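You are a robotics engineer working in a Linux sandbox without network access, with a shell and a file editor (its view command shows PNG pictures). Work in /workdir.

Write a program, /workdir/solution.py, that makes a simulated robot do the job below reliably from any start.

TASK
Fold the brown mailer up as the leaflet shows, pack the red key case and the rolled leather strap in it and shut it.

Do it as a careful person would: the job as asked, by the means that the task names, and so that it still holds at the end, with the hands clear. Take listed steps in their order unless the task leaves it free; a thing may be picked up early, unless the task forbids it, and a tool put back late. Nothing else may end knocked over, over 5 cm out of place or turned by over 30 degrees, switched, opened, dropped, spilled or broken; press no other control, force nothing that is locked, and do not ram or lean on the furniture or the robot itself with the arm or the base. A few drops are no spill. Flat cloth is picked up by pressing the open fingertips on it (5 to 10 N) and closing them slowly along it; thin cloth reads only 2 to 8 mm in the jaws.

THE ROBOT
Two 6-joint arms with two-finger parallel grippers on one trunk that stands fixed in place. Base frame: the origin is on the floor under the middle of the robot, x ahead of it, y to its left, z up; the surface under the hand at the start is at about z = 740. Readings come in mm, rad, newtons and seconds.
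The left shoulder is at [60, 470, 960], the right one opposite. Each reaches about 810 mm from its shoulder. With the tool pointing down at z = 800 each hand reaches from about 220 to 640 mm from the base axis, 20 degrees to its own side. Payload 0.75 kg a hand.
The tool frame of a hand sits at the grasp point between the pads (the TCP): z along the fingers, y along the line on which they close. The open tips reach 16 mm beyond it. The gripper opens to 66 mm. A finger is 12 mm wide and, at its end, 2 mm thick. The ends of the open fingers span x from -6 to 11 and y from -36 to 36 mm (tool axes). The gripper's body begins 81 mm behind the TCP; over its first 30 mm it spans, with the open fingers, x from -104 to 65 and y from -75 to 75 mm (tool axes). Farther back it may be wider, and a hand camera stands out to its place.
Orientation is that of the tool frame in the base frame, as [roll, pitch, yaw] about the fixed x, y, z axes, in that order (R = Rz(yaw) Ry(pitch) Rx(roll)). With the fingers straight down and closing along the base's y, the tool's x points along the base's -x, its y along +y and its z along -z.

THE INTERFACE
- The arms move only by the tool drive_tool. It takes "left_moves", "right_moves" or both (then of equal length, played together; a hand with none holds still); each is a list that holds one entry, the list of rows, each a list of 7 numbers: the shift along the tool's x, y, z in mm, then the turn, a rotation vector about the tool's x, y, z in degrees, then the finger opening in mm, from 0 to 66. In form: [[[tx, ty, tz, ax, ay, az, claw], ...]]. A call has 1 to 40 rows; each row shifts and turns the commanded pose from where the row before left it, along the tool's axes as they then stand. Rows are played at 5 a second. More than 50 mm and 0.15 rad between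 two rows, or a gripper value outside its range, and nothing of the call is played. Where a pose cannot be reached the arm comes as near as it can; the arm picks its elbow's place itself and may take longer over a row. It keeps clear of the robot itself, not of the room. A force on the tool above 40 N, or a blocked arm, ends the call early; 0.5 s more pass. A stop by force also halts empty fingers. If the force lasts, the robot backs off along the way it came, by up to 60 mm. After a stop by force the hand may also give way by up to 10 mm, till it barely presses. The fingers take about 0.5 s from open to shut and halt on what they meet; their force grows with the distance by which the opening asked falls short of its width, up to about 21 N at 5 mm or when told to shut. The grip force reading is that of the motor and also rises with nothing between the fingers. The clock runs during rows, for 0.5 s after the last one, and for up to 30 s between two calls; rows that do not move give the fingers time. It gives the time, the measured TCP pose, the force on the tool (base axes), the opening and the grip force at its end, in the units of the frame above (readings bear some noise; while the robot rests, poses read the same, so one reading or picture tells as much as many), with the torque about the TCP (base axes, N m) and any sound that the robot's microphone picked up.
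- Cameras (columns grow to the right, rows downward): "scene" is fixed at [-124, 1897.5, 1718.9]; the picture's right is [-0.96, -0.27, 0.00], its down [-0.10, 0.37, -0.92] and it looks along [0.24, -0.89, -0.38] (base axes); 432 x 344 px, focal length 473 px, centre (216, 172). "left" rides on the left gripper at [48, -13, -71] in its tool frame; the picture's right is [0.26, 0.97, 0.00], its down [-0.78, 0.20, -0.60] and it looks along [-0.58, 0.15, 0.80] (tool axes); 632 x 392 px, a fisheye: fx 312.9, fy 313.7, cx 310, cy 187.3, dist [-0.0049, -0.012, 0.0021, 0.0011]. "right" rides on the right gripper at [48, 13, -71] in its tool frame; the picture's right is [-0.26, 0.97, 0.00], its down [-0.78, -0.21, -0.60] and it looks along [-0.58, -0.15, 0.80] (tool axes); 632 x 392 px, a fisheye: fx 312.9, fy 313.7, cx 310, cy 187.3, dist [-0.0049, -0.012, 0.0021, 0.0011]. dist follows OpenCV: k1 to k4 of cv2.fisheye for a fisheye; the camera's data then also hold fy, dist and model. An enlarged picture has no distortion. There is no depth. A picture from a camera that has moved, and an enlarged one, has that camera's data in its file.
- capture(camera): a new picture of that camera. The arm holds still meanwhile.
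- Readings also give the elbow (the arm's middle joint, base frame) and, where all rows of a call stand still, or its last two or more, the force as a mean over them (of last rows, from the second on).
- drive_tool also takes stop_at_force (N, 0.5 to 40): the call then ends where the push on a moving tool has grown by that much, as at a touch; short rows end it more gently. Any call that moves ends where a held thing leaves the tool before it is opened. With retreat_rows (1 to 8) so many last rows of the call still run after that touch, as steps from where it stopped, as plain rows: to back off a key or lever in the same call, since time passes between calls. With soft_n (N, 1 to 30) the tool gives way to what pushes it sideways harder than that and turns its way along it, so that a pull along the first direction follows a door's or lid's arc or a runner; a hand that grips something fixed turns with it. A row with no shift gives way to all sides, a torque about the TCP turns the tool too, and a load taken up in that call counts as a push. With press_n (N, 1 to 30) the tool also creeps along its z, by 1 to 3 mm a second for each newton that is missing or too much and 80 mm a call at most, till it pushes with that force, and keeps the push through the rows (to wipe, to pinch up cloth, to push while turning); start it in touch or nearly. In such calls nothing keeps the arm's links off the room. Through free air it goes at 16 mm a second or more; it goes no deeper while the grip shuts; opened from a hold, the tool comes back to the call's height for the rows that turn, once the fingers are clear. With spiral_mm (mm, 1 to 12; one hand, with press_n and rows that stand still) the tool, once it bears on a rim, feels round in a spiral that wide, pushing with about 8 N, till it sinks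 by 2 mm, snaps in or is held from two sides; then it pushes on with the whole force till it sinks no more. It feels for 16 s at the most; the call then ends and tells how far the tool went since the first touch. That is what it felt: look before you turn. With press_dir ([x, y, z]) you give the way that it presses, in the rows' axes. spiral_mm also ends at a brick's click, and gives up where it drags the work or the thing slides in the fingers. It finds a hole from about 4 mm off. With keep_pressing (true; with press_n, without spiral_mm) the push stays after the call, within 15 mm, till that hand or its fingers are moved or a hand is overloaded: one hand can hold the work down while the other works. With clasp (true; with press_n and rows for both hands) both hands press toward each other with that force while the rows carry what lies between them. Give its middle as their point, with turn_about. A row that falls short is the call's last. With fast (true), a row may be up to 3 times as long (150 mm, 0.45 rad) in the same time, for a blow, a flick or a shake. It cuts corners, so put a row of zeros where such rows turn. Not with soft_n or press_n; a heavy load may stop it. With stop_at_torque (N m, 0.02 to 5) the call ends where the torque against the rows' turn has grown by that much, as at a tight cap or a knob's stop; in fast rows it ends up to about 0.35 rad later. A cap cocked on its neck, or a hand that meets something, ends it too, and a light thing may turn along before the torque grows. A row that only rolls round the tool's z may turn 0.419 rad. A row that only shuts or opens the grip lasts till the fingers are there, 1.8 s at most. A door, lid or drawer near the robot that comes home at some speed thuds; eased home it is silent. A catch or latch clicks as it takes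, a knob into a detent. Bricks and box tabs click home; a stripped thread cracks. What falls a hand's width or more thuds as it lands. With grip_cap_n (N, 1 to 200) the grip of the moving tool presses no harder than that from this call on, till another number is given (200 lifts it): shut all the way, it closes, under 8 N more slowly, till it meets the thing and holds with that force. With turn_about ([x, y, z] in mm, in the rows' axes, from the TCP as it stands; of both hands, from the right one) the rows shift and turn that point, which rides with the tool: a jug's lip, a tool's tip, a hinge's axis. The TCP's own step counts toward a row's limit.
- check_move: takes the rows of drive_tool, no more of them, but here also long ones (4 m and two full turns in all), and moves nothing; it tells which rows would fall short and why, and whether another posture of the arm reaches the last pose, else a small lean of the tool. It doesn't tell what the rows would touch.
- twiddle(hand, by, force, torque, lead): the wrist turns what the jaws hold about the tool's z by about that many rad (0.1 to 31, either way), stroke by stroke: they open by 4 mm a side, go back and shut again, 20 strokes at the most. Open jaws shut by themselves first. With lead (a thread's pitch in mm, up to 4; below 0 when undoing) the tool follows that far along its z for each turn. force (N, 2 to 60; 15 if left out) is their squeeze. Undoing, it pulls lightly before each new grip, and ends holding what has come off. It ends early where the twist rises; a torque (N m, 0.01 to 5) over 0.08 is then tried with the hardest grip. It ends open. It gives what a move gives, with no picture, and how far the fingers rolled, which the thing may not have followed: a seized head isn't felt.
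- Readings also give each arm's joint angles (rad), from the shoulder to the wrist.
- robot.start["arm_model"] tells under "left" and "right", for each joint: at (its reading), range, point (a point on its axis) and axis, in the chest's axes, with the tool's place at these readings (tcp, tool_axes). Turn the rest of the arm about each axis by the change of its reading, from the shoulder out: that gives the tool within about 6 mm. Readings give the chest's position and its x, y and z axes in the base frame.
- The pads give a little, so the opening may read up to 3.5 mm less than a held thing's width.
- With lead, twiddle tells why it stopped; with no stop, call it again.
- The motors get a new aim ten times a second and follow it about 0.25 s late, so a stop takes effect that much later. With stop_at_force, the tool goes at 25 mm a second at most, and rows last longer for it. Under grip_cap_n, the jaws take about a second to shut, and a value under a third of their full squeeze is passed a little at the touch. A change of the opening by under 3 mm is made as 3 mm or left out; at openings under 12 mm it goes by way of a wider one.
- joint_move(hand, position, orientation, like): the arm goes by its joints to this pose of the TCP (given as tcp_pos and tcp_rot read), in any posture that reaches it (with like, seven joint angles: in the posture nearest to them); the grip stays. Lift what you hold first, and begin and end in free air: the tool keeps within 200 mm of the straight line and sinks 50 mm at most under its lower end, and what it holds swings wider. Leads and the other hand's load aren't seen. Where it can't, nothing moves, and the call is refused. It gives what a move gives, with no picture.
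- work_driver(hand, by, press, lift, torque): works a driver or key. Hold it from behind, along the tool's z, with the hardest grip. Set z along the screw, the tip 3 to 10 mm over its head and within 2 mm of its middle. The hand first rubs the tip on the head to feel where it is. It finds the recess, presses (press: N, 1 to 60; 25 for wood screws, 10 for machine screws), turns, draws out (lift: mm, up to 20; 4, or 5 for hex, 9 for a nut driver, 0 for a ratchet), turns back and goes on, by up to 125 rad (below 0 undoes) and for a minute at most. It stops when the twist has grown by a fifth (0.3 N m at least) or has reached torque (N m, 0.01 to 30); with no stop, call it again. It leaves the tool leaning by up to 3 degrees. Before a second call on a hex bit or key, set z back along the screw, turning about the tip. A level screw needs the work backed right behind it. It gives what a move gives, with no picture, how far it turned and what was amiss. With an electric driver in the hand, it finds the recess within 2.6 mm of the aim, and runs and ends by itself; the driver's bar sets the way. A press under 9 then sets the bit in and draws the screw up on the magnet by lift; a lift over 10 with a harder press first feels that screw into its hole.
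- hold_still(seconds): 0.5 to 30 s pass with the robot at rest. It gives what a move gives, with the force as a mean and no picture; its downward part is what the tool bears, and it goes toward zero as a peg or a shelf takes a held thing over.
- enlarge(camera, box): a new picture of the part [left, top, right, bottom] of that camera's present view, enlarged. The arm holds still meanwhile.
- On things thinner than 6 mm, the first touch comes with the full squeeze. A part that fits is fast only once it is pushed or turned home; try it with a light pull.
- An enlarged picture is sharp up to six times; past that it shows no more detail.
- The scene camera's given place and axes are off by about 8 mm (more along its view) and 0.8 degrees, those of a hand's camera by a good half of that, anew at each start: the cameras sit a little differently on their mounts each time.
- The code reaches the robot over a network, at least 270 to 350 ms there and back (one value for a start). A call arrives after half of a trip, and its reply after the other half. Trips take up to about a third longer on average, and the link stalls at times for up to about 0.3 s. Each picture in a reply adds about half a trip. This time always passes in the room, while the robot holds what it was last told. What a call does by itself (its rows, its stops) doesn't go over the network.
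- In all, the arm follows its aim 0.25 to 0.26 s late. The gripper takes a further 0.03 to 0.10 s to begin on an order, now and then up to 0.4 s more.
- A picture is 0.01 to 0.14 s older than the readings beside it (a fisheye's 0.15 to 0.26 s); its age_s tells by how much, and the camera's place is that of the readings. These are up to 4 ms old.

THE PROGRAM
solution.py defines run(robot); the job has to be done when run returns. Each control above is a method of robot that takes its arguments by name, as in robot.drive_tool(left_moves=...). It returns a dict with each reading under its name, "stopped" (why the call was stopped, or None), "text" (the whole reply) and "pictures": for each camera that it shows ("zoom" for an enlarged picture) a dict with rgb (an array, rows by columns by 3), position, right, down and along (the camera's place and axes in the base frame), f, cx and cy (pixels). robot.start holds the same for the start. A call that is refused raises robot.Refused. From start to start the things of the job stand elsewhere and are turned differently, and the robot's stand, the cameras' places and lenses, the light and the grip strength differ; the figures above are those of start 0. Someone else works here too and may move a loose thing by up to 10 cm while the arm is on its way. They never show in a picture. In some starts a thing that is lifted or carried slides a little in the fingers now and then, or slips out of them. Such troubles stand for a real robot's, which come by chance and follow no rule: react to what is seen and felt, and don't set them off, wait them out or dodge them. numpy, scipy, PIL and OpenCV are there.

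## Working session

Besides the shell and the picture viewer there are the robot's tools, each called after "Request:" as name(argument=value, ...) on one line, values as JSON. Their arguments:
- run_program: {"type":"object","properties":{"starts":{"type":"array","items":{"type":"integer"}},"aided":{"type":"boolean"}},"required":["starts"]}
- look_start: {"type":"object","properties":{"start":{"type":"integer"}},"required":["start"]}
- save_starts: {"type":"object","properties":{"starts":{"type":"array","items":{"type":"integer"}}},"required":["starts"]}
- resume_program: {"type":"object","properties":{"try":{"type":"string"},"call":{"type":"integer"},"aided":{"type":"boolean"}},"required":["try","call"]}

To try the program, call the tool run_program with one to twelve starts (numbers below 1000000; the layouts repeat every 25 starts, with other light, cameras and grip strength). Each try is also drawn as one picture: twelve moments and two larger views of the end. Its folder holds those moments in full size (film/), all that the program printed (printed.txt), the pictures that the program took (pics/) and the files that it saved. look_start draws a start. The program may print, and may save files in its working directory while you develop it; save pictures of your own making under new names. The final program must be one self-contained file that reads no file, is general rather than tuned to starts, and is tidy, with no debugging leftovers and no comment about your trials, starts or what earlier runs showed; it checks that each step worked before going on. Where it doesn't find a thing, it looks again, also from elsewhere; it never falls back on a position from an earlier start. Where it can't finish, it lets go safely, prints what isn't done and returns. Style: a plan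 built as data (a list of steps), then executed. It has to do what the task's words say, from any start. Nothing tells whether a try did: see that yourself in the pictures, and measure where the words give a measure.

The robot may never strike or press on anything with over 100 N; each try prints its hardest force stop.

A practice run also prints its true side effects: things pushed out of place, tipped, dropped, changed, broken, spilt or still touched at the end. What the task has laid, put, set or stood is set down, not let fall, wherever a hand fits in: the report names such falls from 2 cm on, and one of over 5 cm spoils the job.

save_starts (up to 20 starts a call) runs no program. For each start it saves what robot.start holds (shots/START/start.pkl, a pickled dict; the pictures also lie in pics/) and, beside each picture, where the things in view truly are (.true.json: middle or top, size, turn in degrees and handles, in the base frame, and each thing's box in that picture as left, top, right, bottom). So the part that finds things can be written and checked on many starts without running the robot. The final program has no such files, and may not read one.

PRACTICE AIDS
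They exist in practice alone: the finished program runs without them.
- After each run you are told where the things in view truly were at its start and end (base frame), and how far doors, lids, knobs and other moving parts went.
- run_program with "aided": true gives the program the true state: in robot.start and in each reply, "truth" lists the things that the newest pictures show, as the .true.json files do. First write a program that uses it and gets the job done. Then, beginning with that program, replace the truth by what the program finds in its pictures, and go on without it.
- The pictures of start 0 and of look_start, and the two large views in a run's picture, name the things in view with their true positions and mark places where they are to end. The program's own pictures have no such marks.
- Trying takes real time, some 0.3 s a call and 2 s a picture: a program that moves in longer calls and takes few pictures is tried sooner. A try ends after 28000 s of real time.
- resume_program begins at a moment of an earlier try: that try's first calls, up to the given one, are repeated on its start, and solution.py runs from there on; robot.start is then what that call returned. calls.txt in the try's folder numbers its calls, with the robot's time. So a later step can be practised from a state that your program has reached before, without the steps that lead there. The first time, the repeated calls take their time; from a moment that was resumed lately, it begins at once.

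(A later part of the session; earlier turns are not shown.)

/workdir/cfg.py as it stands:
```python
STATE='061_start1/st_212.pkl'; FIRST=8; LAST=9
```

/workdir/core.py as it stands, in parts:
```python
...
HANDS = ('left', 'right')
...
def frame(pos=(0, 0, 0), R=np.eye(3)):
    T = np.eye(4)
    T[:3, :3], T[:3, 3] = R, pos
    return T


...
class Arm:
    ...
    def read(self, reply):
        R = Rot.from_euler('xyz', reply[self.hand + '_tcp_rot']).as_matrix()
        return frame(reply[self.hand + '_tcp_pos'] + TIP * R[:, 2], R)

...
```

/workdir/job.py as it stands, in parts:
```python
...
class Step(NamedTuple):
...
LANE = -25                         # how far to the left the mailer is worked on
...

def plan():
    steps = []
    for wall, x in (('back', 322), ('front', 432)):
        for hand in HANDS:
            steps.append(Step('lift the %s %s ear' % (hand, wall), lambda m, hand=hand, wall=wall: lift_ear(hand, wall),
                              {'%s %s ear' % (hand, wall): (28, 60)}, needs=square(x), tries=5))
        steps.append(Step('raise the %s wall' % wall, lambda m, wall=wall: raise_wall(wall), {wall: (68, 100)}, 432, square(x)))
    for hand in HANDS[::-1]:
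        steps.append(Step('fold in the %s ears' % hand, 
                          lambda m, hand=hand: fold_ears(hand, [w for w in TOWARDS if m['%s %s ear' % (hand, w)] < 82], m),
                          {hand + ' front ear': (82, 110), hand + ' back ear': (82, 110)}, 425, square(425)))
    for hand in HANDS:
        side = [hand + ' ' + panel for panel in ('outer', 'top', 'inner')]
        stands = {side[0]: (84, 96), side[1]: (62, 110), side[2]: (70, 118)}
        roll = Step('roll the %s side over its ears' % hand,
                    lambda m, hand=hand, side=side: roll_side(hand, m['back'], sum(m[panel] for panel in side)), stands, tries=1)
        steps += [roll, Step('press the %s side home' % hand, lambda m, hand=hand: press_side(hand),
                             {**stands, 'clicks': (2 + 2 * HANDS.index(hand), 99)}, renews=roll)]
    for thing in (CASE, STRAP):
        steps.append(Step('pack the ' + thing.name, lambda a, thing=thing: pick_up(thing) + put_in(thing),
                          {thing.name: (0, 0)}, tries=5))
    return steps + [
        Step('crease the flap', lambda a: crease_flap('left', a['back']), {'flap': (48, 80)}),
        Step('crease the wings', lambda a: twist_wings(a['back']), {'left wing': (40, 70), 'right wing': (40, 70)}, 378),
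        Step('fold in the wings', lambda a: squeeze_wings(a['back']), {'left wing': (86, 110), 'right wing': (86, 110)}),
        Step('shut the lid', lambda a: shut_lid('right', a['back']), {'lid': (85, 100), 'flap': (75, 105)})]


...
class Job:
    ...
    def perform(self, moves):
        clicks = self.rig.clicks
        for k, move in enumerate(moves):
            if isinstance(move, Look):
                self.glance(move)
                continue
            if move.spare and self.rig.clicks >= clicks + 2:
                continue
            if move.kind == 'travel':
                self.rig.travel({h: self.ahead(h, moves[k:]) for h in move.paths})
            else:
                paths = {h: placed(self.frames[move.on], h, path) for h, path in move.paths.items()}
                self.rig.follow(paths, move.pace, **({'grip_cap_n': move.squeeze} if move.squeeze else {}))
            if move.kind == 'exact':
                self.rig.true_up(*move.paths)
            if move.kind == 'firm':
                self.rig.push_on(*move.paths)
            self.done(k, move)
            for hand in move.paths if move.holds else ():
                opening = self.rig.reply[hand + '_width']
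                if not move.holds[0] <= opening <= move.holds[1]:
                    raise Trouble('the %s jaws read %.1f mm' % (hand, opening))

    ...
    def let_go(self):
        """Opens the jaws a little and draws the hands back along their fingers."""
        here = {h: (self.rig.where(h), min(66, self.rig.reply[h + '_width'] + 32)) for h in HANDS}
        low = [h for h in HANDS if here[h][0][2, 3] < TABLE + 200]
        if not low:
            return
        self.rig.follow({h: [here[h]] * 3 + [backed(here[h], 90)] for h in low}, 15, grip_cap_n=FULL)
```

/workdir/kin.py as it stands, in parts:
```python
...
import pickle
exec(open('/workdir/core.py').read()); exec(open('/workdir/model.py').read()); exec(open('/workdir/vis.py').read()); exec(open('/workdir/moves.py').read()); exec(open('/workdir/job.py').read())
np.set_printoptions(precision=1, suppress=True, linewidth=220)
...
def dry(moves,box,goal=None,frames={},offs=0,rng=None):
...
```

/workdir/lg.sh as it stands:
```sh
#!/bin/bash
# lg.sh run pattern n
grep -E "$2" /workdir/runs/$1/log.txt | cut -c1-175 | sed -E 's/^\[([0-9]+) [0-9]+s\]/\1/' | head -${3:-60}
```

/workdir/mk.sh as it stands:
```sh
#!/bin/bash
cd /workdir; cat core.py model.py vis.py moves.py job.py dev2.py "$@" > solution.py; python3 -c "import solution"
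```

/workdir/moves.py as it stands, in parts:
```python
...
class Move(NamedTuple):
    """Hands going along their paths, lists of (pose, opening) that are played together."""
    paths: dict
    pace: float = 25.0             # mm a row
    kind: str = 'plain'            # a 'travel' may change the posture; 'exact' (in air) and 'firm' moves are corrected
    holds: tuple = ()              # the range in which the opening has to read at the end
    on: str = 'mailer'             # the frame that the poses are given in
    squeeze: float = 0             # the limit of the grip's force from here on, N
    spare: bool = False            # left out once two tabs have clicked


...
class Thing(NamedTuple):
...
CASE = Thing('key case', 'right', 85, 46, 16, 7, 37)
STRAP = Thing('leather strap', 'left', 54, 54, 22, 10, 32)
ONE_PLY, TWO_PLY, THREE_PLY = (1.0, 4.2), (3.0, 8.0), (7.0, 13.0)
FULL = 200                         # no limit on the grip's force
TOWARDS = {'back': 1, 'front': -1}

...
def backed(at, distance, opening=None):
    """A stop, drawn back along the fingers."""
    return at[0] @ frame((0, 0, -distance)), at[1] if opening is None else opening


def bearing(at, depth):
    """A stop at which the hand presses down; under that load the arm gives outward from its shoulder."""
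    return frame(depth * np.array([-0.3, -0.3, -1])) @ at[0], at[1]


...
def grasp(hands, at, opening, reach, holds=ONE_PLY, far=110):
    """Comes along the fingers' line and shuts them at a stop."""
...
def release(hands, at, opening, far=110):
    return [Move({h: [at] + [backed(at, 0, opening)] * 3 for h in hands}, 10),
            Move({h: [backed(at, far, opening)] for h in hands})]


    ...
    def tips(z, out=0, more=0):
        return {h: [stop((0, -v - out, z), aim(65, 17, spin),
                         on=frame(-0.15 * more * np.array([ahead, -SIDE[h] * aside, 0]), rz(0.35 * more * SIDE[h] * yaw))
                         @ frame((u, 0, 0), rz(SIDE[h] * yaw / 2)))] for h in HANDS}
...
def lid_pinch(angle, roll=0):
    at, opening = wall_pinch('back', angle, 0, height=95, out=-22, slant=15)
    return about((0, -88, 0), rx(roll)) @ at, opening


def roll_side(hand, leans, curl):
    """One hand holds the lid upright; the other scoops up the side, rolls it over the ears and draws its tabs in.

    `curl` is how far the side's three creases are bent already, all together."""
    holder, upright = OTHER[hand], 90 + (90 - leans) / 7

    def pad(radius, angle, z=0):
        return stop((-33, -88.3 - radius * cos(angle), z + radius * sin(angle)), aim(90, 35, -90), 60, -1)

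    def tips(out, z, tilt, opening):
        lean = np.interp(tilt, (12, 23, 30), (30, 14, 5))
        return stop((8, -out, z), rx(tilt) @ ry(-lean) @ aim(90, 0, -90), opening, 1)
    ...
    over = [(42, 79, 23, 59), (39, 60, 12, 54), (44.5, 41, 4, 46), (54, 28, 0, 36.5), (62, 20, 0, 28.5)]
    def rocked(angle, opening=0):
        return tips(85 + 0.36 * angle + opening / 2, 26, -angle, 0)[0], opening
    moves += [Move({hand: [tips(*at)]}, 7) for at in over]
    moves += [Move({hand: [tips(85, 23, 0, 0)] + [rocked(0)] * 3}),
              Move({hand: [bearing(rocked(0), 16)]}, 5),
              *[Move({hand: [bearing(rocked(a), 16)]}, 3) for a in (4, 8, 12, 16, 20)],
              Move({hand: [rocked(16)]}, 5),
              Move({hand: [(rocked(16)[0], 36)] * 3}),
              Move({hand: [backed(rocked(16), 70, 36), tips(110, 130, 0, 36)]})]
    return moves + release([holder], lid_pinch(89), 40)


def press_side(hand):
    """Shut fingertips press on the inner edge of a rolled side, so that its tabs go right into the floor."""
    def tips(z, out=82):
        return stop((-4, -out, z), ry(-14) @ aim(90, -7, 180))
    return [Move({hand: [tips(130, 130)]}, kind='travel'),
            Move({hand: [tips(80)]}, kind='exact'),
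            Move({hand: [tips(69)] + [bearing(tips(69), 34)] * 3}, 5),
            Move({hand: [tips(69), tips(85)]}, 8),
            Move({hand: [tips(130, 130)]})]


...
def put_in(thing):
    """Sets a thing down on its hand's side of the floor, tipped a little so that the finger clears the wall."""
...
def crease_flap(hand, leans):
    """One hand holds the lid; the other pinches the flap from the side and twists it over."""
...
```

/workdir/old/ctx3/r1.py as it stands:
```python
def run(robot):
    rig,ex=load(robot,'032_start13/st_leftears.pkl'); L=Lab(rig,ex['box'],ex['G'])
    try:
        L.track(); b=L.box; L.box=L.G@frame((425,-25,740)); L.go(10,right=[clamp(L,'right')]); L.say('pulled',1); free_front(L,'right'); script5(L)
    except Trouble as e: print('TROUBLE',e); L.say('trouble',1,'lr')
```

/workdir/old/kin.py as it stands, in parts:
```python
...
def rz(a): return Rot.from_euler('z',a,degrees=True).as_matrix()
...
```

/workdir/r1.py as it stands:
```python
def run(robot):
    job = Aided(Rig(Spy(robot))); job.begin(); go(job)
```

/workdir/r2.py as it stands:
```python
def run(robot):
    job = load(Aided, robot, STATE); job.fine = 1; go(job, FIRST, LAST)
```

```bash
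cd /workdir && python3 - <<'E'
s = open('moves.py').read()
a = s.index("    def rocked(angle")
b = s.index("    return moves + release([holder], lid_pinch(89), 40)\n\n\ndef press_side")
s = s[:a] + '''    def rocked(angle, opening=0, z=26):
        return tips(85 + 0.36 * angle, z, -angle, 0)[0], opening
    moves += [Move({hand: [tips(*at)]}, 7) for at in over]
    moves += [Move({hand: [tips(85, 23, 0, 0)] + [rocked(0)] * 3}, holds=THREE_PLY),
              Move({hand: [bearing(rocked(0), 18)]}, 5),
              *[Move({hand: [bearing(rocked(a), 18)]}, 3) for a in (10, 18, 22, 26)],
              Move({hand: [bearing(rocked(26, 44, 34), 18)] * 3}),
              Move({hand: [rocked(24, 52, 30)]}, 8),
              Move({hand: [backed(rocked(24, 52, 30), 70), tips(110, 130, 0, 36)]})]
''' + s[b:]
open('moves.py', 'w').write(s)
E
echo "STATE='061_start1/st_212.pkl'; FIRST=8; LAST=11" > cfg.py; ./mk.sh cfg.py r2.py; cat > k3.py <<'E'
exec(open('kin.py').read())
F=lambda x,y=-25,a=0: frame((x,y,740),rz(a))
for h in HANDS:
  for x,y in ((430,-25),(447,-45),(447,-5),(410,-25)): print(h,x,y,dry(roll_side(h,78,160),F(x,y))[0])
E
python3 k3.py
```

```text
left 430 -25 margin 9@18l pitch 28@8l step 8@21l
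left 447 -45 margin 3@18l[-60  76  23  40  76 -67] pitch 31@8l step 9@21l
left 447 -5 margin 11@18l pitch 27@9l step 8@21l
left 410 -25 margin 11@18l pitch 25@8l step 8@21l
right 430 -25 margin 12@2l pitch 22@9r step 8@9r
right 447 -45 margin 8@2l pitch 21@9r step 9@9r
right 447 -5 margin 11@2l pitch 25@9r step 8@21r
right 410 -25 margin 15@2l pitch 21@9r step 9@9r
```

Request:
resume_program(try="061_start1", call=212, aided=true)

```text
start 1: the program ran to its end; ended at 675 s after 97 calls; force stops 0; side effects: none; picture: runs/063_start1/film.png
truly, at the start (base frame, mm): brown mailer middle [312.0, -113.0, 741.0], turned -57.0 degrees; red key case middle [307.0, -436.0, 748.0], turned -81.0 degrees; brown mailer inside top [315.0, -111.0, 743.0], turned -57.0 degrees; rolled leather strap middle [320.0, 283.0, 751.0], turned -90.0 degrees; brown mailer left back ear middle [323.0, 24.0, 741.0], turned to 0.0 degrees (shut 90.0, open 0.0); brown mailer left lid wing middle [400.0, 63.0, 741.0], turned to 0.0 degrees (shut 90.0, open 0.0); brown mailer back wall middle [384.0, -67.0, 741.0], turned to -0.0 degrees (shut 90.0, open 0.0); brown mailer right inner wall middle [415.0, -272.0, 741.0], turned to 0.0 degrees (shut 90.0, open 0.0); brown mailer left outer wall middle [247.0, -12.0, 741.0], turned to -0.0 degrees (shut 90.0, open 0.0); brown mailer lid middle [454.0, -21.0, 741.0], turned to -0.0 degrees (shut 90.0, open 0.0); brown mailer left wall top middle [228.0, 17.0, 741.0], turned to 0.0 degrees (shut 90.0, open 0.0); brown mailer right wall top middle [396.0, -243.0, 741.0], turned to 0.0 degrees (shut 90.0, open 0.0); brown mailer left inner wall middle [209.0, 46.0, 741.0], turned to 0.0 degrees (shut 90.0, open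 0.0); brown mailer right outer wall middle [377.0, -214.0, 741.0], turned to -0.0 degrees (shut 90.0, open 0.0); brown mailer tuck flap middle [522.0, 22.0, 741.0], turned to -0.0 degrees (shut 90.0, open 0.0); brown mailer right front ear middle [300.0, -250.0, 741.0], turned to -0.0 degrees (shut 90.0, open 0.0)
truly, at the end (base frame, mm): brown mailer middle [423.0, -22.0, 741.0], turned -90.0 degrees; red key case middle [307.0, -436.0, 748.0], turned -81.0 degrees; brown mailer inside top [427.0, -22.0, 743.0], turned -90.0 degrees; rolled leather strap middle [320.0, 283.0, 751.0], turned -90.0 degrees; brown mailer right lid wing middle [478.0, -122.0, 857.0], turned to 1.1 degrees (shut 90.0, open 0.0); brown mailer right wall top middle [423.0, -107.0, 804.0], turned to 93.0 degrees (shut 90.0, open 0.0); brown mailer left lid wing middle [479.0, 79.0, 857.0], turned to 0.2 degrees (shut 90.0, open 0.0); brown mailer left wall top middle [423.0, 64.0, 805.0], turned to 85.8 degrees (shut 90.0, open 0.0); brown mailer right outer wall middle [423.0, -110.0, 773.0], turned to 89.6 degrees (shut 90.0, open 0.0); brown mailer left outer wall middle [423.0, 67.0, 773.0], turned to 89.6 degrees (shut 90.0, open 0.0); brown mailer right inner wall middle [423.0, -103.0, 773.0], turned to 86.4 degrees (shut 90.0, open 0.0); brown mailer left inner wall middle [423.0, 60.0, 774.0], turned to 93.5 degrees (shut 90.0, open 0.0); brown mailer tuck flap middle [480.0, -22.0, 937.0], turned to -0.0 degrees (shut 90.0, open 0.0); brown mailer lid middle [479.0, -22.0, 857.0], turned to -0.6 degrees (shut 90.0, open 0.0); brown mailer front wall middle [369.0, -22.0, 773.0], turned to 89.3 degrees (shut 90.0, open 0.0); brown mailer back wall middle [477.0, -22.0, 773.0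], turned to 89.4 degrees (shut 90.0, open 0.0)
truly, parts that move: brown mailer left back ear turns from 90 (shut) to 0 (open) degrees: 0 at the start, 0 to 95.5 on the way, 89.5 at the end; brown mailer left lid wing turns from 90 (shut) to 0 (open) degrees: 0 at the start, 0 to 0.3 on the way, 0.2 at the end; brown mailer back wall turns from 90 (shut) to 0 (open) degrees: -0 at the start, -0 to 91.2 on the way, 89.4 at the end; brown mailer right inner wall turns from 90 (shut) to 0 (open) degrees: 0 at the start, 0 to 110.9 on the way, 86.4 at the end; brown mailer left outer wall turns from 90 (shut) to 0 (open) degrees: -0 at the start, -0 to 90.5 on the way, 89.6 at the end; brown mailer lid turns from 90 (shut) to 0 (open) degrees: -0 at the start, -1.6 to 2.2 on the way, -0.6 at the end; brown mailer left wall top turns from 90 (shut) to 0 (open) degrees: 0 at the start, 0 to 86.5 on the way, 85.8 at the end; brown mailer right wall top turns from 90 (shut) to 0 (open) degrees: 0 at the start, 0 to 99.3 on the way, 93 at the end
all done 674
```

```bash
cd /workdir; ./lg.sh 063_start1 '^==|\{|TEXT|BAD|LET' 60
```

```text
== 8 roll the left side over its ears (call 212)
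238 s8 21p box(423 -18 5)y1t1 LbackE=90 Linner=112 Louter=90 Ltop=68 {90.1 68.4 180.0} r(0 0 0) |l e(-2 0 -3) F(7 -11 -8) w8.1
239 s8 22p box(423 -20 3)y0t2  {90.2 68.0 180.0} r(-1 -1 0) |l e(4 -7 13) F(1 -3 16) w8.1
240 s8 23p box(425 -21 3)y1t1 Linner=108 Ltop=72 {90.4 72.5 180.1} r(-4 -2 2) |l e(4 -11 12) F(-3 6 9) w9.6
241 s8 24p box(426 -22 3)y3t1 Linner=104 Ltop=76 {90.4 75.8 180.2} r(-5 -3 3) |l e(3 -14 15) F(-4 7 12) w13.7
242 s8 25p box(426 -22 3)y3t2 Linner=103 Ltop=78 {90.4 77.7 180.3} r(-5 -3 3) |l e(3 -14 15) F(-3 6 13) w17.4
243 s8 26p Linner=101 Ltop=79 {90.4 79.1 180.3} r(-5 -3 3) |l e(3 -14 15) F(-4 6 13) w20.7
246 s8 29p  {89.8 73.7 179.1} r(0 0 1) |l e(2 0 0) F(6 -8 -2) w35.9
== 9 press the left side home (call 251)
252 s9 0t  {89.8 73.7 179.1} r(0 0 0) |l e(-1 -1 0) F(-7 10 0) w0.0
254 s9 1e  {89.8 73.7 179.1} r(0 0 0) |l e(1 0 -1) F(0 1 -1) w0.0
  TEXT 255 ['heard: click, click']
255 s9 2p back=83 front=83 LfrontE=91 Linner=95 Ltop=85 {90.3 84.6 179.3} r(-2 -3 -1) |l e(11 -11 33) F(4 -4 31) w0.0
256 s9 3p box(424 -19 0)y1t0 back=87 front=88 LfrontE=90 Linner=93 Ltop=86 {89.5 86.5 179.3} r(0 0 0) |l e(0 -1 2) F(1 -1 -5) w0.0
257 s9 4p  {89.5 86.5 179.3} r(0 0 0) |l e(-1 0 -1) F(9 -11 -2) w0.0
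== 10 roll the right side over its ears (call 260)
287 s10 21p box(426 -17 4)y1t2 RbackE=90 RfrontE=90 Rinner=111 Rtop=69 {90.3 69.1 180.0} r(0 0 -1) |r e(1 -1 1) F(3 4 -5) w8.1
288 s10 22p box(426 -16 4)y1t2 Rinner=110 Rtop=70 {90.3 70.4 180.1} r(1 -2 0) |r e(7 6 18) F(-2 -1 23) w8.1
  TEXT 289 ['heard: click, click']
289 s10 23p box(427 -15 3)y1t2 Rinner=101 Rtop=80 {90.4 79.5 180.3} r(3 -2 -2) |r e(8 9 18) F(-5 -10 19) w10.0
290 s10 24p box(429 -15 2)y1t1 back=91 Rinner=98 Rtop=82 {90.4 81.9 180.4} r(4 -3 -3) |r e(8 11 18) F(-2 -7 15) w14.8
291 s10 25p box(429 -15 2)y0t2 front=87 lid=0 Rinner=97 Rtop=83 {90.4 83.2 180.4} r(5 -3 -3) |r e(7 12 18) F(-5 -7 18) w17.4
292 s10 26p  {90.4 84.2 180.4} r(5 -3 -3) |r e(7 12 17) F(-5 -6 16) w21.1
295 s10 29p box(424 -21 3)y0t3 back=89 lid=-2 {89.6 84.2 179.3} r(0 0 0) |r e(0 -1 1) F(7 8 -2) w35.9
== 11 press the right side home (call 300)
301 s11 0t  {89.6 84.2 179.3} r(0 0 0) |r e(0 1 1) F(-4 -7 0) w0.0
303 s11 1e  {89.6 84.2 179.3} r(0 0 0) |r e(1 0 0) F(-7 -6 1) w0.0
```

```bash
cd /workdir && python3 - <<'E'
s = open('moves.py').read()
s = s.replace("""              *[Move({hand: [bearing(rocked(a), 18)]}, 3) for a in (10, 18, 22, 26)],
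              Move({hand: [bearing(rocked(26, 44, 34), 18)] * 3}),
              Move({hand: [rocked(24, 52, 30)]}, 8),
              Move({hand: [backed(rocked(24, 52, 30), 70), tips(110, 130, 0, 36)]})]""", """              Move({hand: [bearing(rocked(a), 18) for a in (15, 30, 30, 30)]}, 2.5),
              Move({hand: [bearing(rocked(30, 46, 34), 18)] * 3}),
              Move({hand: [rocked(26, 54, 30)]}, 8),
              Move({hand: [backed(rocked(26, 54, 30), 70), tips(110, 130, 0, 36)]})]""")
s = s.replace("bearing(tips(69), 34)", "bearing(tips(69), 31)")
s = s.replace("""    spare: bool = False            # left out once two tabs have clicked
""", "").replace("""    squeeze: float = 0             # the limit of the grip's force from here on, N
""", "").replace("""FULL = 200                         # no limit on the grip's force
""", "")
s = s.replace("""def roll_side(""", """def shift_box(hand, leans):
    \"\"\"One hand takes the mailer along by its lid.\"\"\"
    after = [Move({hand: [lid_pinch(90)]}, 10, 'firm')] + release([hand], lid_pinch(88), 40)
    return grasp([hand], lid_pinch(leans), 50, 78) + [move._replace(on='goal') for move in after]


def roll_side(""")
open('moves.py', 'w').write(s)
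s = open('job.py').read()
s = s.replace("stands, tries=1)", "stands, needs=near, tries=4)")
s = s.replace("""def plan():
    steps = []
""", """def plan():
    near = Step('bring the mailer near', lambda m: shift_box('left' if m['y'] > LANE else 'right', m['back']),
                {'x': (378, 414), 'y': (LANE - 18, LANE + 18), 'yaw': (-7, 7)}, 396)
    steps = []
""")
s = s.replace("{thing.name: (0, 0)}, tries=5))", "{thing.name: (0, 0)}, needs=near, tries=5))")
s = s.replace("{'flap': (48, 80)})", "{'flap': (48, 80)}, needs=near)")
s = s.replace("""            if move.spare and self.rig.clicks >= clicks + 2:
                continue
""", "").replace("""        clicks = self.rig.clicks
        for k""", """        for k""").replace(", **({'grip_cap_n': move.squeeze} if move.squeeze else {})", "").replace(", grip_cap_n=FULL", "")
open('job.py', 'w').write(s)
E
./mk.sh r1.py; cat > k3.py <<'E'
exec(open('kin.py').read())
F=lambda x,y=-25,a=0: frame((x,y,740),rz(a))
for x,y,a in ((396,-25,0),(414,-43,-7),(414,-43,7),(414,-7,7),(378,-7,-7),(378,-43,7)):
  print(x,y,a, *[dry(m,F(x,y,a))[0].split('[')[0] for m in (roll_side('left',78,0),roll_side('right',88,0),put_in(STRAP),put_in(CASE),crease_flap('left',90))],sep=' | ')
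E
python3 k3.py
```

```text
396 | -25 | 0 | margin 10@23l pitch 25@17l step 9@26l | margin 17@23r pitch 20@17r step 9@17r | margin 6@4l | margin 17@4r pitch 44@2r step 4@2r | margin 21@12l pitch 63@2r step 5@9l
414 | -43 | -7 | margin 7@23l | margin 12@6l pitch 20@17r step 9@17r | margin 0@4l | margin 17@4r pitch 45@2r step 4@2r | margin 17@9l pitch 62@2r step 5@9l
414 | -43 | 7 | margin 1@23l | margin 20@23r pitch 17@17r step 11@17r | margin -15@3l | margin 19@4r pitch 41@2r step 4@2r | margin 18@13r pitch 63@7l step 5@9l
414 | -7 | 7 | margin 9@23l pitch 25@16l step 9@26l | margin 15@23r pitch 21@17r step 9@17r | margin 6@4l | margin 13@4r pitch 44@2r step 4@2r | margin 16@13r pitch 67@7l step 5@9l
378 | -7 | -7 | margin 15@6r pitch 21@17l step 9@17l | margin 14@23r pitch 20@16r step 10@13r | margin 14@4l pitch 45@2l step 4@2l | margin 14@4r pitch 48@2r step 5@2r | margin 16@12l pitch 59@2r step 5@9l
378 | -43 | 7 | margin 5@23l | margin 22@23r pitch 16@17r step 13@17r | margin 0@4l | margin 22@4r pitch 39@2r step 4@2r | margin 22@13r pitch 64@7l step 5@9l
```

```bash
cd /workdir && ls && wc -l core.py model.py vis.py moves.py job.py dev2.py kin.py && cat mk.sh r1.py r2.py lg.sh && cat core.py
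```

```text
cfg.py
core.py
dev.py
dev2.py
job.py
job0.py
k1.py
k2.py
k3.py
kin.py
l1.py
l2.py
lg.sh
loc.py
mk.sh
model.py
mont.py
moves.py
old
pics
r1.py
r2.py
runs
shots
solution.py
start0
t_j.py
v1.py
vis.py
x1.py
  341 core.py
   42 model.py
  196 vis.py
  329 moves.py
  127 job.py
  121 dev2.py
   32 kin.py
 1188 total
#!/bin/bash
cd /workdir; cat core.py model.py vis.py moves.py job.py dev2.py "$@" > solution.py; python3 -c "import solution"
def run(robot):
    job = Aided(Rig(Spy(robot))); job.begin(); go(job)
def run(robot):
    job = load(Aided, robot, STATE); job.fine = 1; go(job, FIRST, LAST)
#!/bin/bash
# lg.sh run pattern n
grep -E "$2" /workdir/runs/$1/log.txt | cut -c1-175 | sed -E 's/^\[([0-9]+) [0-9]+s\]/\1/' | head -${3:-60}
import itertools
import re
from typing import Callable, NamedTuple

import cv2
import numpy as np
from scipy.optimize import least_squares
from scipy.spatial.transform import Rotation as Rot

TABLE = 740.0                      # height of the work top
HANDS = ('left', 'right')
SIDE = {'left': 1, 'right': -1}
OTHER = {'left': 'right', 'right': 'left'}
TIP = 16.0                         # the fingertips' reach beyond the TCP


class Trouble(Exception):
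    """A step did not work, and could not be put right."""


# ---------------------------------------------------------------- geometry

def cos(deg):
    return np.cos(np.radians(deg))


def sin(deg):
    return np.sin(np.radians(deg))


def rx(deg):
    c, s = cos(deg), sin(deg)
    return np.array([[1, 0, 0], [0, c, -s], [0, s, c]])


def ry(deg):
    c, s = cos(deg), sin(deg)
    return np.array([[c, 0, s], [0, 1, 0], [-s, 0, c]])


def rz(deg):
    c, s = cos(deg), sin(deg)
    return np.array([[c, -s, 0], [s, c, 0], [0, 0, 1]])


def turn(vec):
    """Rotation matrix of a rotation vector in degrees."""
    return Rot.from_rotvec(vec, degrees=True).as_matrix()


def turn_of(R):
    """Rotation vector in degrees of a rotation matrix."""
    return Rot.from_matrix(R).as_rotvec(degrees=True)


def frame(pos=(0, 0, 0), R=np.eye(3)):
    T = np.eye(4)
    T[:3, :3], T[:3, 3] = R, pos
    return T


def inv(T):
    return frame(-T[:3, :3].T @ T[:3, 3], T[:3, :3].T)


def carry(T, points):
    return np.asarray(points, float) @ T[:3, :3].T + T[:3, 3]


def between(A, B, t):
    return frame(A[:3, 3] + t * (B[:3, 3] - A[:3, 3]), A[:3, :3] @ turn(t * turn_of(A[:3, :3].T @ B[:3, :3])))


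def strides(A, B, pace):
    """In how many rows a hand goes from one pose to another, at this pace in mm a row."""
    angle = np.linalg.norm(turn_of(A[:3, :3].T @ B[:3, :3]))
    return int(np.ceil(max(1, np.linalg.norm((B - A)[:3, 3]) / pace, angle / min(6.5, pace / 2.5)) - 1e-6))


def portions(n):
    return np.arange(1, n + 1) / n


def heading(T):
    return np.degrees(np.arctan2(T[1, 0], T[0, 0]))


def wrap(deg, period=360):
    return (deg + period / 2) % period - period / 2


def aim(azimuth, tilt, spin=0):
    """Tool axes: fingers tilted from straight down towards an azimuth; spin 0 has the hand camera underneath."""
    return rz(azimuth) @ ry(-tilt) @ rz(spin) @ np.diag([-1.0, 1.0, -1.0])


# ---------------------------------------------------------------- the arms

class Arm:
    """One arm: its kinematics, the errors of its readings and the pose that it was last told.

    All poses are those of the point between the fingertips, with the tool's axes."""
    FLANGE = np.array([[0.0, 0, 1], [0, 1, 0], [-1, 0, 0]])
    MOTORS = np.eye(6) + np.outer(np.eye(6)[2], np.eye(6)[1])       # the forearm dips with the upper arm's lean

    def __init__(self, hand, start):
        self.hand = hand
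        model = start['arm_model'][hand]
        points = np.array(model['point'], float)
        self.shoulder = points[1] + start['chest position']
        self.upper = np.linalg.norm(points[3] - points[1])
        self.fore = np.linalg.norm(points[5] - points[3])
        self.wrist = np.linalg.norm(model['tcp'] - points[5]) + TIP
        self.offsets = np.zeros(6)          # true joint angles less read ones, degrees
        self.shift = np.zeros(3)            # true place of the shoulder less the read one
        self.mount = np.zeros(6)            # the camera's shift (mm) and turn (degrees) on its mount
        axes = Rot.from_matrix(np.array(model['tool_axes']).T).as_matrix()
        self.told = frame(np.add(model['tcp'], start['chest position']) + TIP * axes[:, 2], axes)
        self.joints = self.solve(self.told, self.posture(start))
        self.drift = np.zeros(6)            # which way each motor last turned, -1 to 1
        self.trim = np.zeros(6)             # what has to be added to the motors' aim to get them there
        self.aimed = self.joints
        self.goal = self.told
        self.width = float(start[hand + '_width'])

    def read(self, reply):
        R = Rot.from_euler('xyz', reply[self.hand + '_tcp_rot']).as_matrix()
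        return frame(reply[self.hand + '_tcp_pos'] + TIP * R[:, 2], R)

    def posture(self, reply):
        j = np.degrees(reply[self.hand + '_joint angles'])
        return np.array([0, 0, 0, -SIDE[self.hand] * j[4], j[5], -SIDE[self.hand] * j[6]])

    def place(self, q):
        """Pose at joint angles: waist, upper arm's lean, forearm's dip, and the wrist's roll, pitch and roll."""
        waist = rz(q[0])
        fore = waist @ ry(q[2])
        R = fore @ rx(q[3]) @ ry(q[4]) @ rx(q[5]) @ self.FLANGE
        return frame(self.shoulder + self.upper * (waist @ ry(q[1]))[:, 2] + self.fore * fore[:, 0]
                     + self.wrist * R[:, 2], R)

    def stretch(self, T):
        return np.linalg.norm(T[:3, 3] - self.wrist * T[:3, 2] - self.shoulder)

    def solve(self, T, near):
        """Joint angles at a pose, in the wrist posture nearest to the given angles."""
        w = T[:3, 3] - self.wrist * T[:3, 2] - self.shoulder
        a, b = self.upper, self.fore
        d = min(np.linalg.norm(w), a + b - 1e-3)
        waist = np.degrees(np.arctan2(w[1], w[0]))
        rise = np.degrees(np.arctan2(w[2], np.hypot(w[0], w[1])))
        lean = 90 - rise - np.degrees(np.arccos((a * a + d * d - b * b) / (2 * a * d)))
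        dip = np.degrees(np.arccos((b * b + d * d - a * a) / (2 * b * d))) - rise
        M = (rz(waist) @ ry(dip)).T @ T[:3, :3] @ self.FLANGE.T
        roll, pitch, spin = np.degrees([np.arctan2(M[1, 0], -M[2, 0]), np.arccos(np.clip(M[0, 0], -1, 1)),
                                        np.arctan2(M[0, 1], M[0, 2])])
        both = [np.array([waist, lean, dip, roll, pitch, spin]),
                np.array([waist, lean, dip, roll + 180, -pitch, spin + 180])]
        for q in both:
            q[3:] = near[3:] + wrap(q[3:] - near[3:])
        return min(both, key=lambda q: np.abs(q - near)[3:].sum())

    @staticmethod
    def margin(q):
        """By how many degrees joint angles lie within the arm's ranges, short of a straight elbow."""
        elbow = 90 + q[2] - q[1]
        return min(79 - q[1], elbow - 16, 160 - elbow, 174 - abs(q[3]), q[4] + 102, 123 - q[4], 174 - abs(q[5]))

    def true(self, T):
        """Where the hand truly is when it reads T."""
        return frame(self.shift) @ self.place(self.solve(T, self.joints) + self.offsets)

    def reach(self, T, near):
        """The joint readings at which the hand truly is at T."""
        return self.solve(frame(-self.shift) @ T, near + self.offsets) - self.offsets

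    def posture_for(self, poses):
        """The joint readings at the first of these poses from which the arm gets through all of them most easily."""
        dense = [between(A, B, t) for A, B in zip(poses, poses[1:]) for t in portions(strides(A, B, 40))]
        nears = itertools.product([0], [0], [0], (-120, 0, 120), (-60, 60), (-120, 0, 120))
        firsts = {tuple(q.round()): q for q in (self.reach(poses[0], np.array(near, float)) for near in nears)}
        choices = []
        for first in firsts.values():
            way = [first]
            for T in dense if self.margin(first) > 0 else []:
                way.append(self.reach(T, way[-1]))
            effort = np.abs(first - self.joints)[3:].sum() / 4 + 20 * (first[4] * self.joints[4] < 0)
            choices.append((40 * min(4, *map(self.margin, way)) - effort, first))
        return max(choices, key=lambda c: c[0])[1]

    def swing(self, start, end, t):
        """Joint readings part of the way between two sets: the wrist turns evenly, and the fingertips go straight."""
        q = start + t * (end - start)
        tip = (1 - t) * self.place(start)[:3, 3] + t * self.place(end)[:3, 3]
        for _ in range(6):
            here = self.place(q)[:3, 3]
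            rates = np.column_stack([self.place(q + step)[:3, 3] - here for step in np.eye(6)[:3]])
            q[:3] += np.clip(np.linalg.solve(rates, tip - here), -10, 10)
        return q

    def small_step(self, p, q):
        step = inv(self.place(p)) @ self.place(q)
        return np.linalg.norm(step[:3, 3]) < 36 and np.linalg.norm(turn_of(step[:3, :3])) < 7 and np.abs(q - p).max() < 12

    def approach(self, stop):
        """Three even steps from here to a stop."""
        return [(self.joints + t * (stop[0] - self.joints), stop[1]) for t in (1 / 3, 2 / 3, 1)]

    def row_to(self, joints, width):
        """The row that takes the arm to these readings, against its sag and its friction."""
        T = self.place(joints)
        lever = np.linalg.norm((T[:3, 3] - 150 * T[:3, 2] - self.shoulder)[:2])
        forearm = lever - self.upper * np.sin(np.radians(joints[1]))
        outward = T[:2, 2] @ rz(joints[0])[:2, 0]
        sag = np.array([0, 0.0017 * (lever - 430), 0.0021 * (forearm - 250), 0, -0.46 * outward, 0])
        slack = np.array([0.15, 0.16 + 0.0013 * lever, 0.4, 0.14, 0.14, 0.14])
        aimed = joints + self.MOTORS @ (self.trim - sag)
        self.drift = np.clip(self.drift + np.linalg.solve(self.MOTORS, aimed - self.aimed) / 0.1, -1, 1)
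        told = self.place(aimed + self.MOTORS @ (slack * self.drift))
        back = frame((0, 0, -TIP))
        step = inv(self.told @ back) @ told @ back
        self.told, self.aimed, self.joints, self.width = told, aimed, joints, float(width)
        return [*map(float, step[:3, 3]), *map(float, turn_of(step[:3, :3])), self.width]


class Rig:
    """The robot, driven by true poses."""

    def __init__(self, robot):
        self.robot = robot
        self.reply = robot.start
        self.clicks = 0
        self.arms = {h: Arm(h, robot.start) for h in HANDS}

    def where(self, hand):
        arm = self.arms[hand]
        return arm.true(arm.read(self.reply))

    def follow(self, paths, pace=25.0, rest=1, **options):
        """Takes the hands along their paths, lists of (pose, opening) that are played together."""
        stops = {h: [(self.arms[h].joints, self.arms[h].width)] for h in paths}
        last = {h: self.arms[h].goal for h in paths}
        for k in range(max(map(len, paths.values()))):
            legs = {h: (last[h], *path[min(k, len(path) - 1)]) for h, path in paths.items()}
            n = max(strides(A, B, pace) for A, B, _ in legs.values())
            for h, (A, B, width) in legs.items():
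                for t in portions(n):
                    stops[h].append((self.arms[h].reach(between(A, B, t), stops[h][-1][0]), width))
                last[h] = B
        self.play({h: s[1:] for h, s in stops.items()}, rest, **options)

    def travel(self, paths):
        """Takes the hands straight to the start of their paths, in a posture that suits the whole of them."""
        ends = {h: self.arms[h].posture_for([T for T, _ in path]) for h, path in paths.items()}
        for n in (1, 2, 4, 6, 9, 13, 18, 25, 34, 46, 62, 85):
            ways = {h: [self.arms[h].swing(self.arms[h].joints, end, i / n) for i in range(n + 1)] for h, end in ends.items()}
            if all(self.arms[h].small_step(p, q) for h, way in ways.items() for p, q in zip(way, way[1:])):
                break
        stops = {h: [(q, paths[h][0][1]) for q in way[1:]] for h, way in ways.items()}
        for h, way in stops.items():
            bend = np.sign(ends[h][4])
            if bend * self.arms[h].joints[4] < 0:
                self.play({h: [stop for stop in way if bend * stop[0][4] < -12]}, 1)
                stops[h] = [stop for stop in way[:-1] if bend * stop[0][4] > 12] + way[-1:]
                self.flip(h, stops[h][0][0])
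        self.play(stops, 1)

    def flip(self, hand, joints):
        """Takes the wrist through its straight position, which rows cannot do."""
        arm = self.arms[hand]
        arm.row_to(joints, arm.width)
        wrist = np.radians(joints[3:]) * (-SIDE[hand], 1, -SIDE[hand])
        self.reply = self.robot.joint_move(hand=hand, position=carry(arm.told, (0, 0, -TIP)).tolist(),
                                           orientation=Rot.from_matrix(arm.told[:3, :3]).as_euler('xyz').tolist(),
                                           like=[*map(float, self.reply[hand + '_joint angles'][:4]), *wrist.tolist()])
        if self.reply['stopped']:
            self.resync(hand)
            raise Trouble('the arm was stopped: ' + self.reply['stopped'])

    def play(self, stops, rest, **options):
        """Drives the arms through lists of (joint readings, opening)."""
        for h, way in stops.items():
            for joints, _ in way:
                if Arm.margin(joints) < 0:
                    raise Trouble('the %s hand cannot reach %s, joints %s' % (h, self.arms[h].place(joints)[:3, 3].round(), joints.round()))
        while any(stops.values()):
            count = 40 - rest
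            length = max(map(len, stops.values()))
            stops = {h: way + way[-1:] * (length - len(way)) for h, way in stops.items()}
            rows = {h: [self.arms[h].row_to(*stop) for stop in way[:count]] for h, way in stops.items()}
            lists = {h + '_moves': [r + [[0.0] * 6 + r[-1][6:]] * rest] for h, r in rows.items()}
            self.reply = self.robot.drive_tool(**lists, **options)
            self.clicks += sum(line.count('click') for line in self.reply['text'].split('\n') if line.startswith('heard'))
            why = self.reply['stopped'] or ('out of reach' if 'out of reach' in self.reply['text'] else None)
            if why:
                for h in stops:
                    self.resync(h)
                row = re.search(r'row (\d+).*left the tool', self.reply['text'])
                if not row or any(way[0][1] == 0 and self.reply[h + '_width'] < 1 for h, way in stops.items()):
                    raise Trouble('the arm was stopped: ' + why)
                count = min(int(row.group(1)), *map(len, rows.values())) - 1
                stops = {h: self.arms[h].approach(way[count]) + way[count + 1:] for h, way in stops.items()}
            else:
                stops = {h: way[count:] for h, way in stops.items()}
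        for h, arm in self.arms.items():
            arm.goal = frame(arm.shift) @ arm.place(arm.joints + arm.offsets)

    def learn(self, hands, gain=0.4):
        """Takes note of how far hands that stand in free air are off their goal."""
        for h in hands:
            arm = self.arms[h]
            miss = np.linalg.solve(arm.MOTORS, arm.joints - arm.solve(arm.read(self.reply), arm.joints))
            if abs(arm.joints[4]) < 25:
                miss[3] = miss[5] = 0
            arm.trim = np.clip(arm.trim + gain * miss, -1.5, 1.5)

    def true_up(self, *hands):
        """Corrects hands that stand in free air until they read their goal."""
        for _ in range(3):
            off = [h for h in hands if np.linalg.norm((self.where(h) - self.arms[h].goal)[:3, 3]) > 1.5]
            self.learn(off, 0.7)
            if off:
                self.follow({h: [(self.arms[h].goal, self.arms[h].width)] for h in off})

    def push_on(self, *hands):
        """Takes hands that bear on the work on sideways, until they read their goal."""
        goals = {h: self.arms[h].goal for h in hands}
        for _ in range(3):
            misses = {h: (goals[h] - self.where(h))[:3, 3] * (1, 1, 0) for h in hands}
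            if max(map(np.linalg.norm, misses.values())) > 2.5:
                self.follow({h: [(frame(misses[h]) @ self.arms[h].goal, self.arms[h].width)] for h in hands}, 6)

    def resync(self, hand):
        arm = self.arms[hand]
        arm.told = arm.read(self.reply)
        arm.aimed = arm.joints = arm.solve(arm.told, arm.posture(self.reply))
        arm.goal, arm.drift = arm.true(arm.told), np.zeros(6)

    def picture(self, hand):
        return View(self.robot.capture(camera=hand)['pictures'][hand], self.arms[hand])
```

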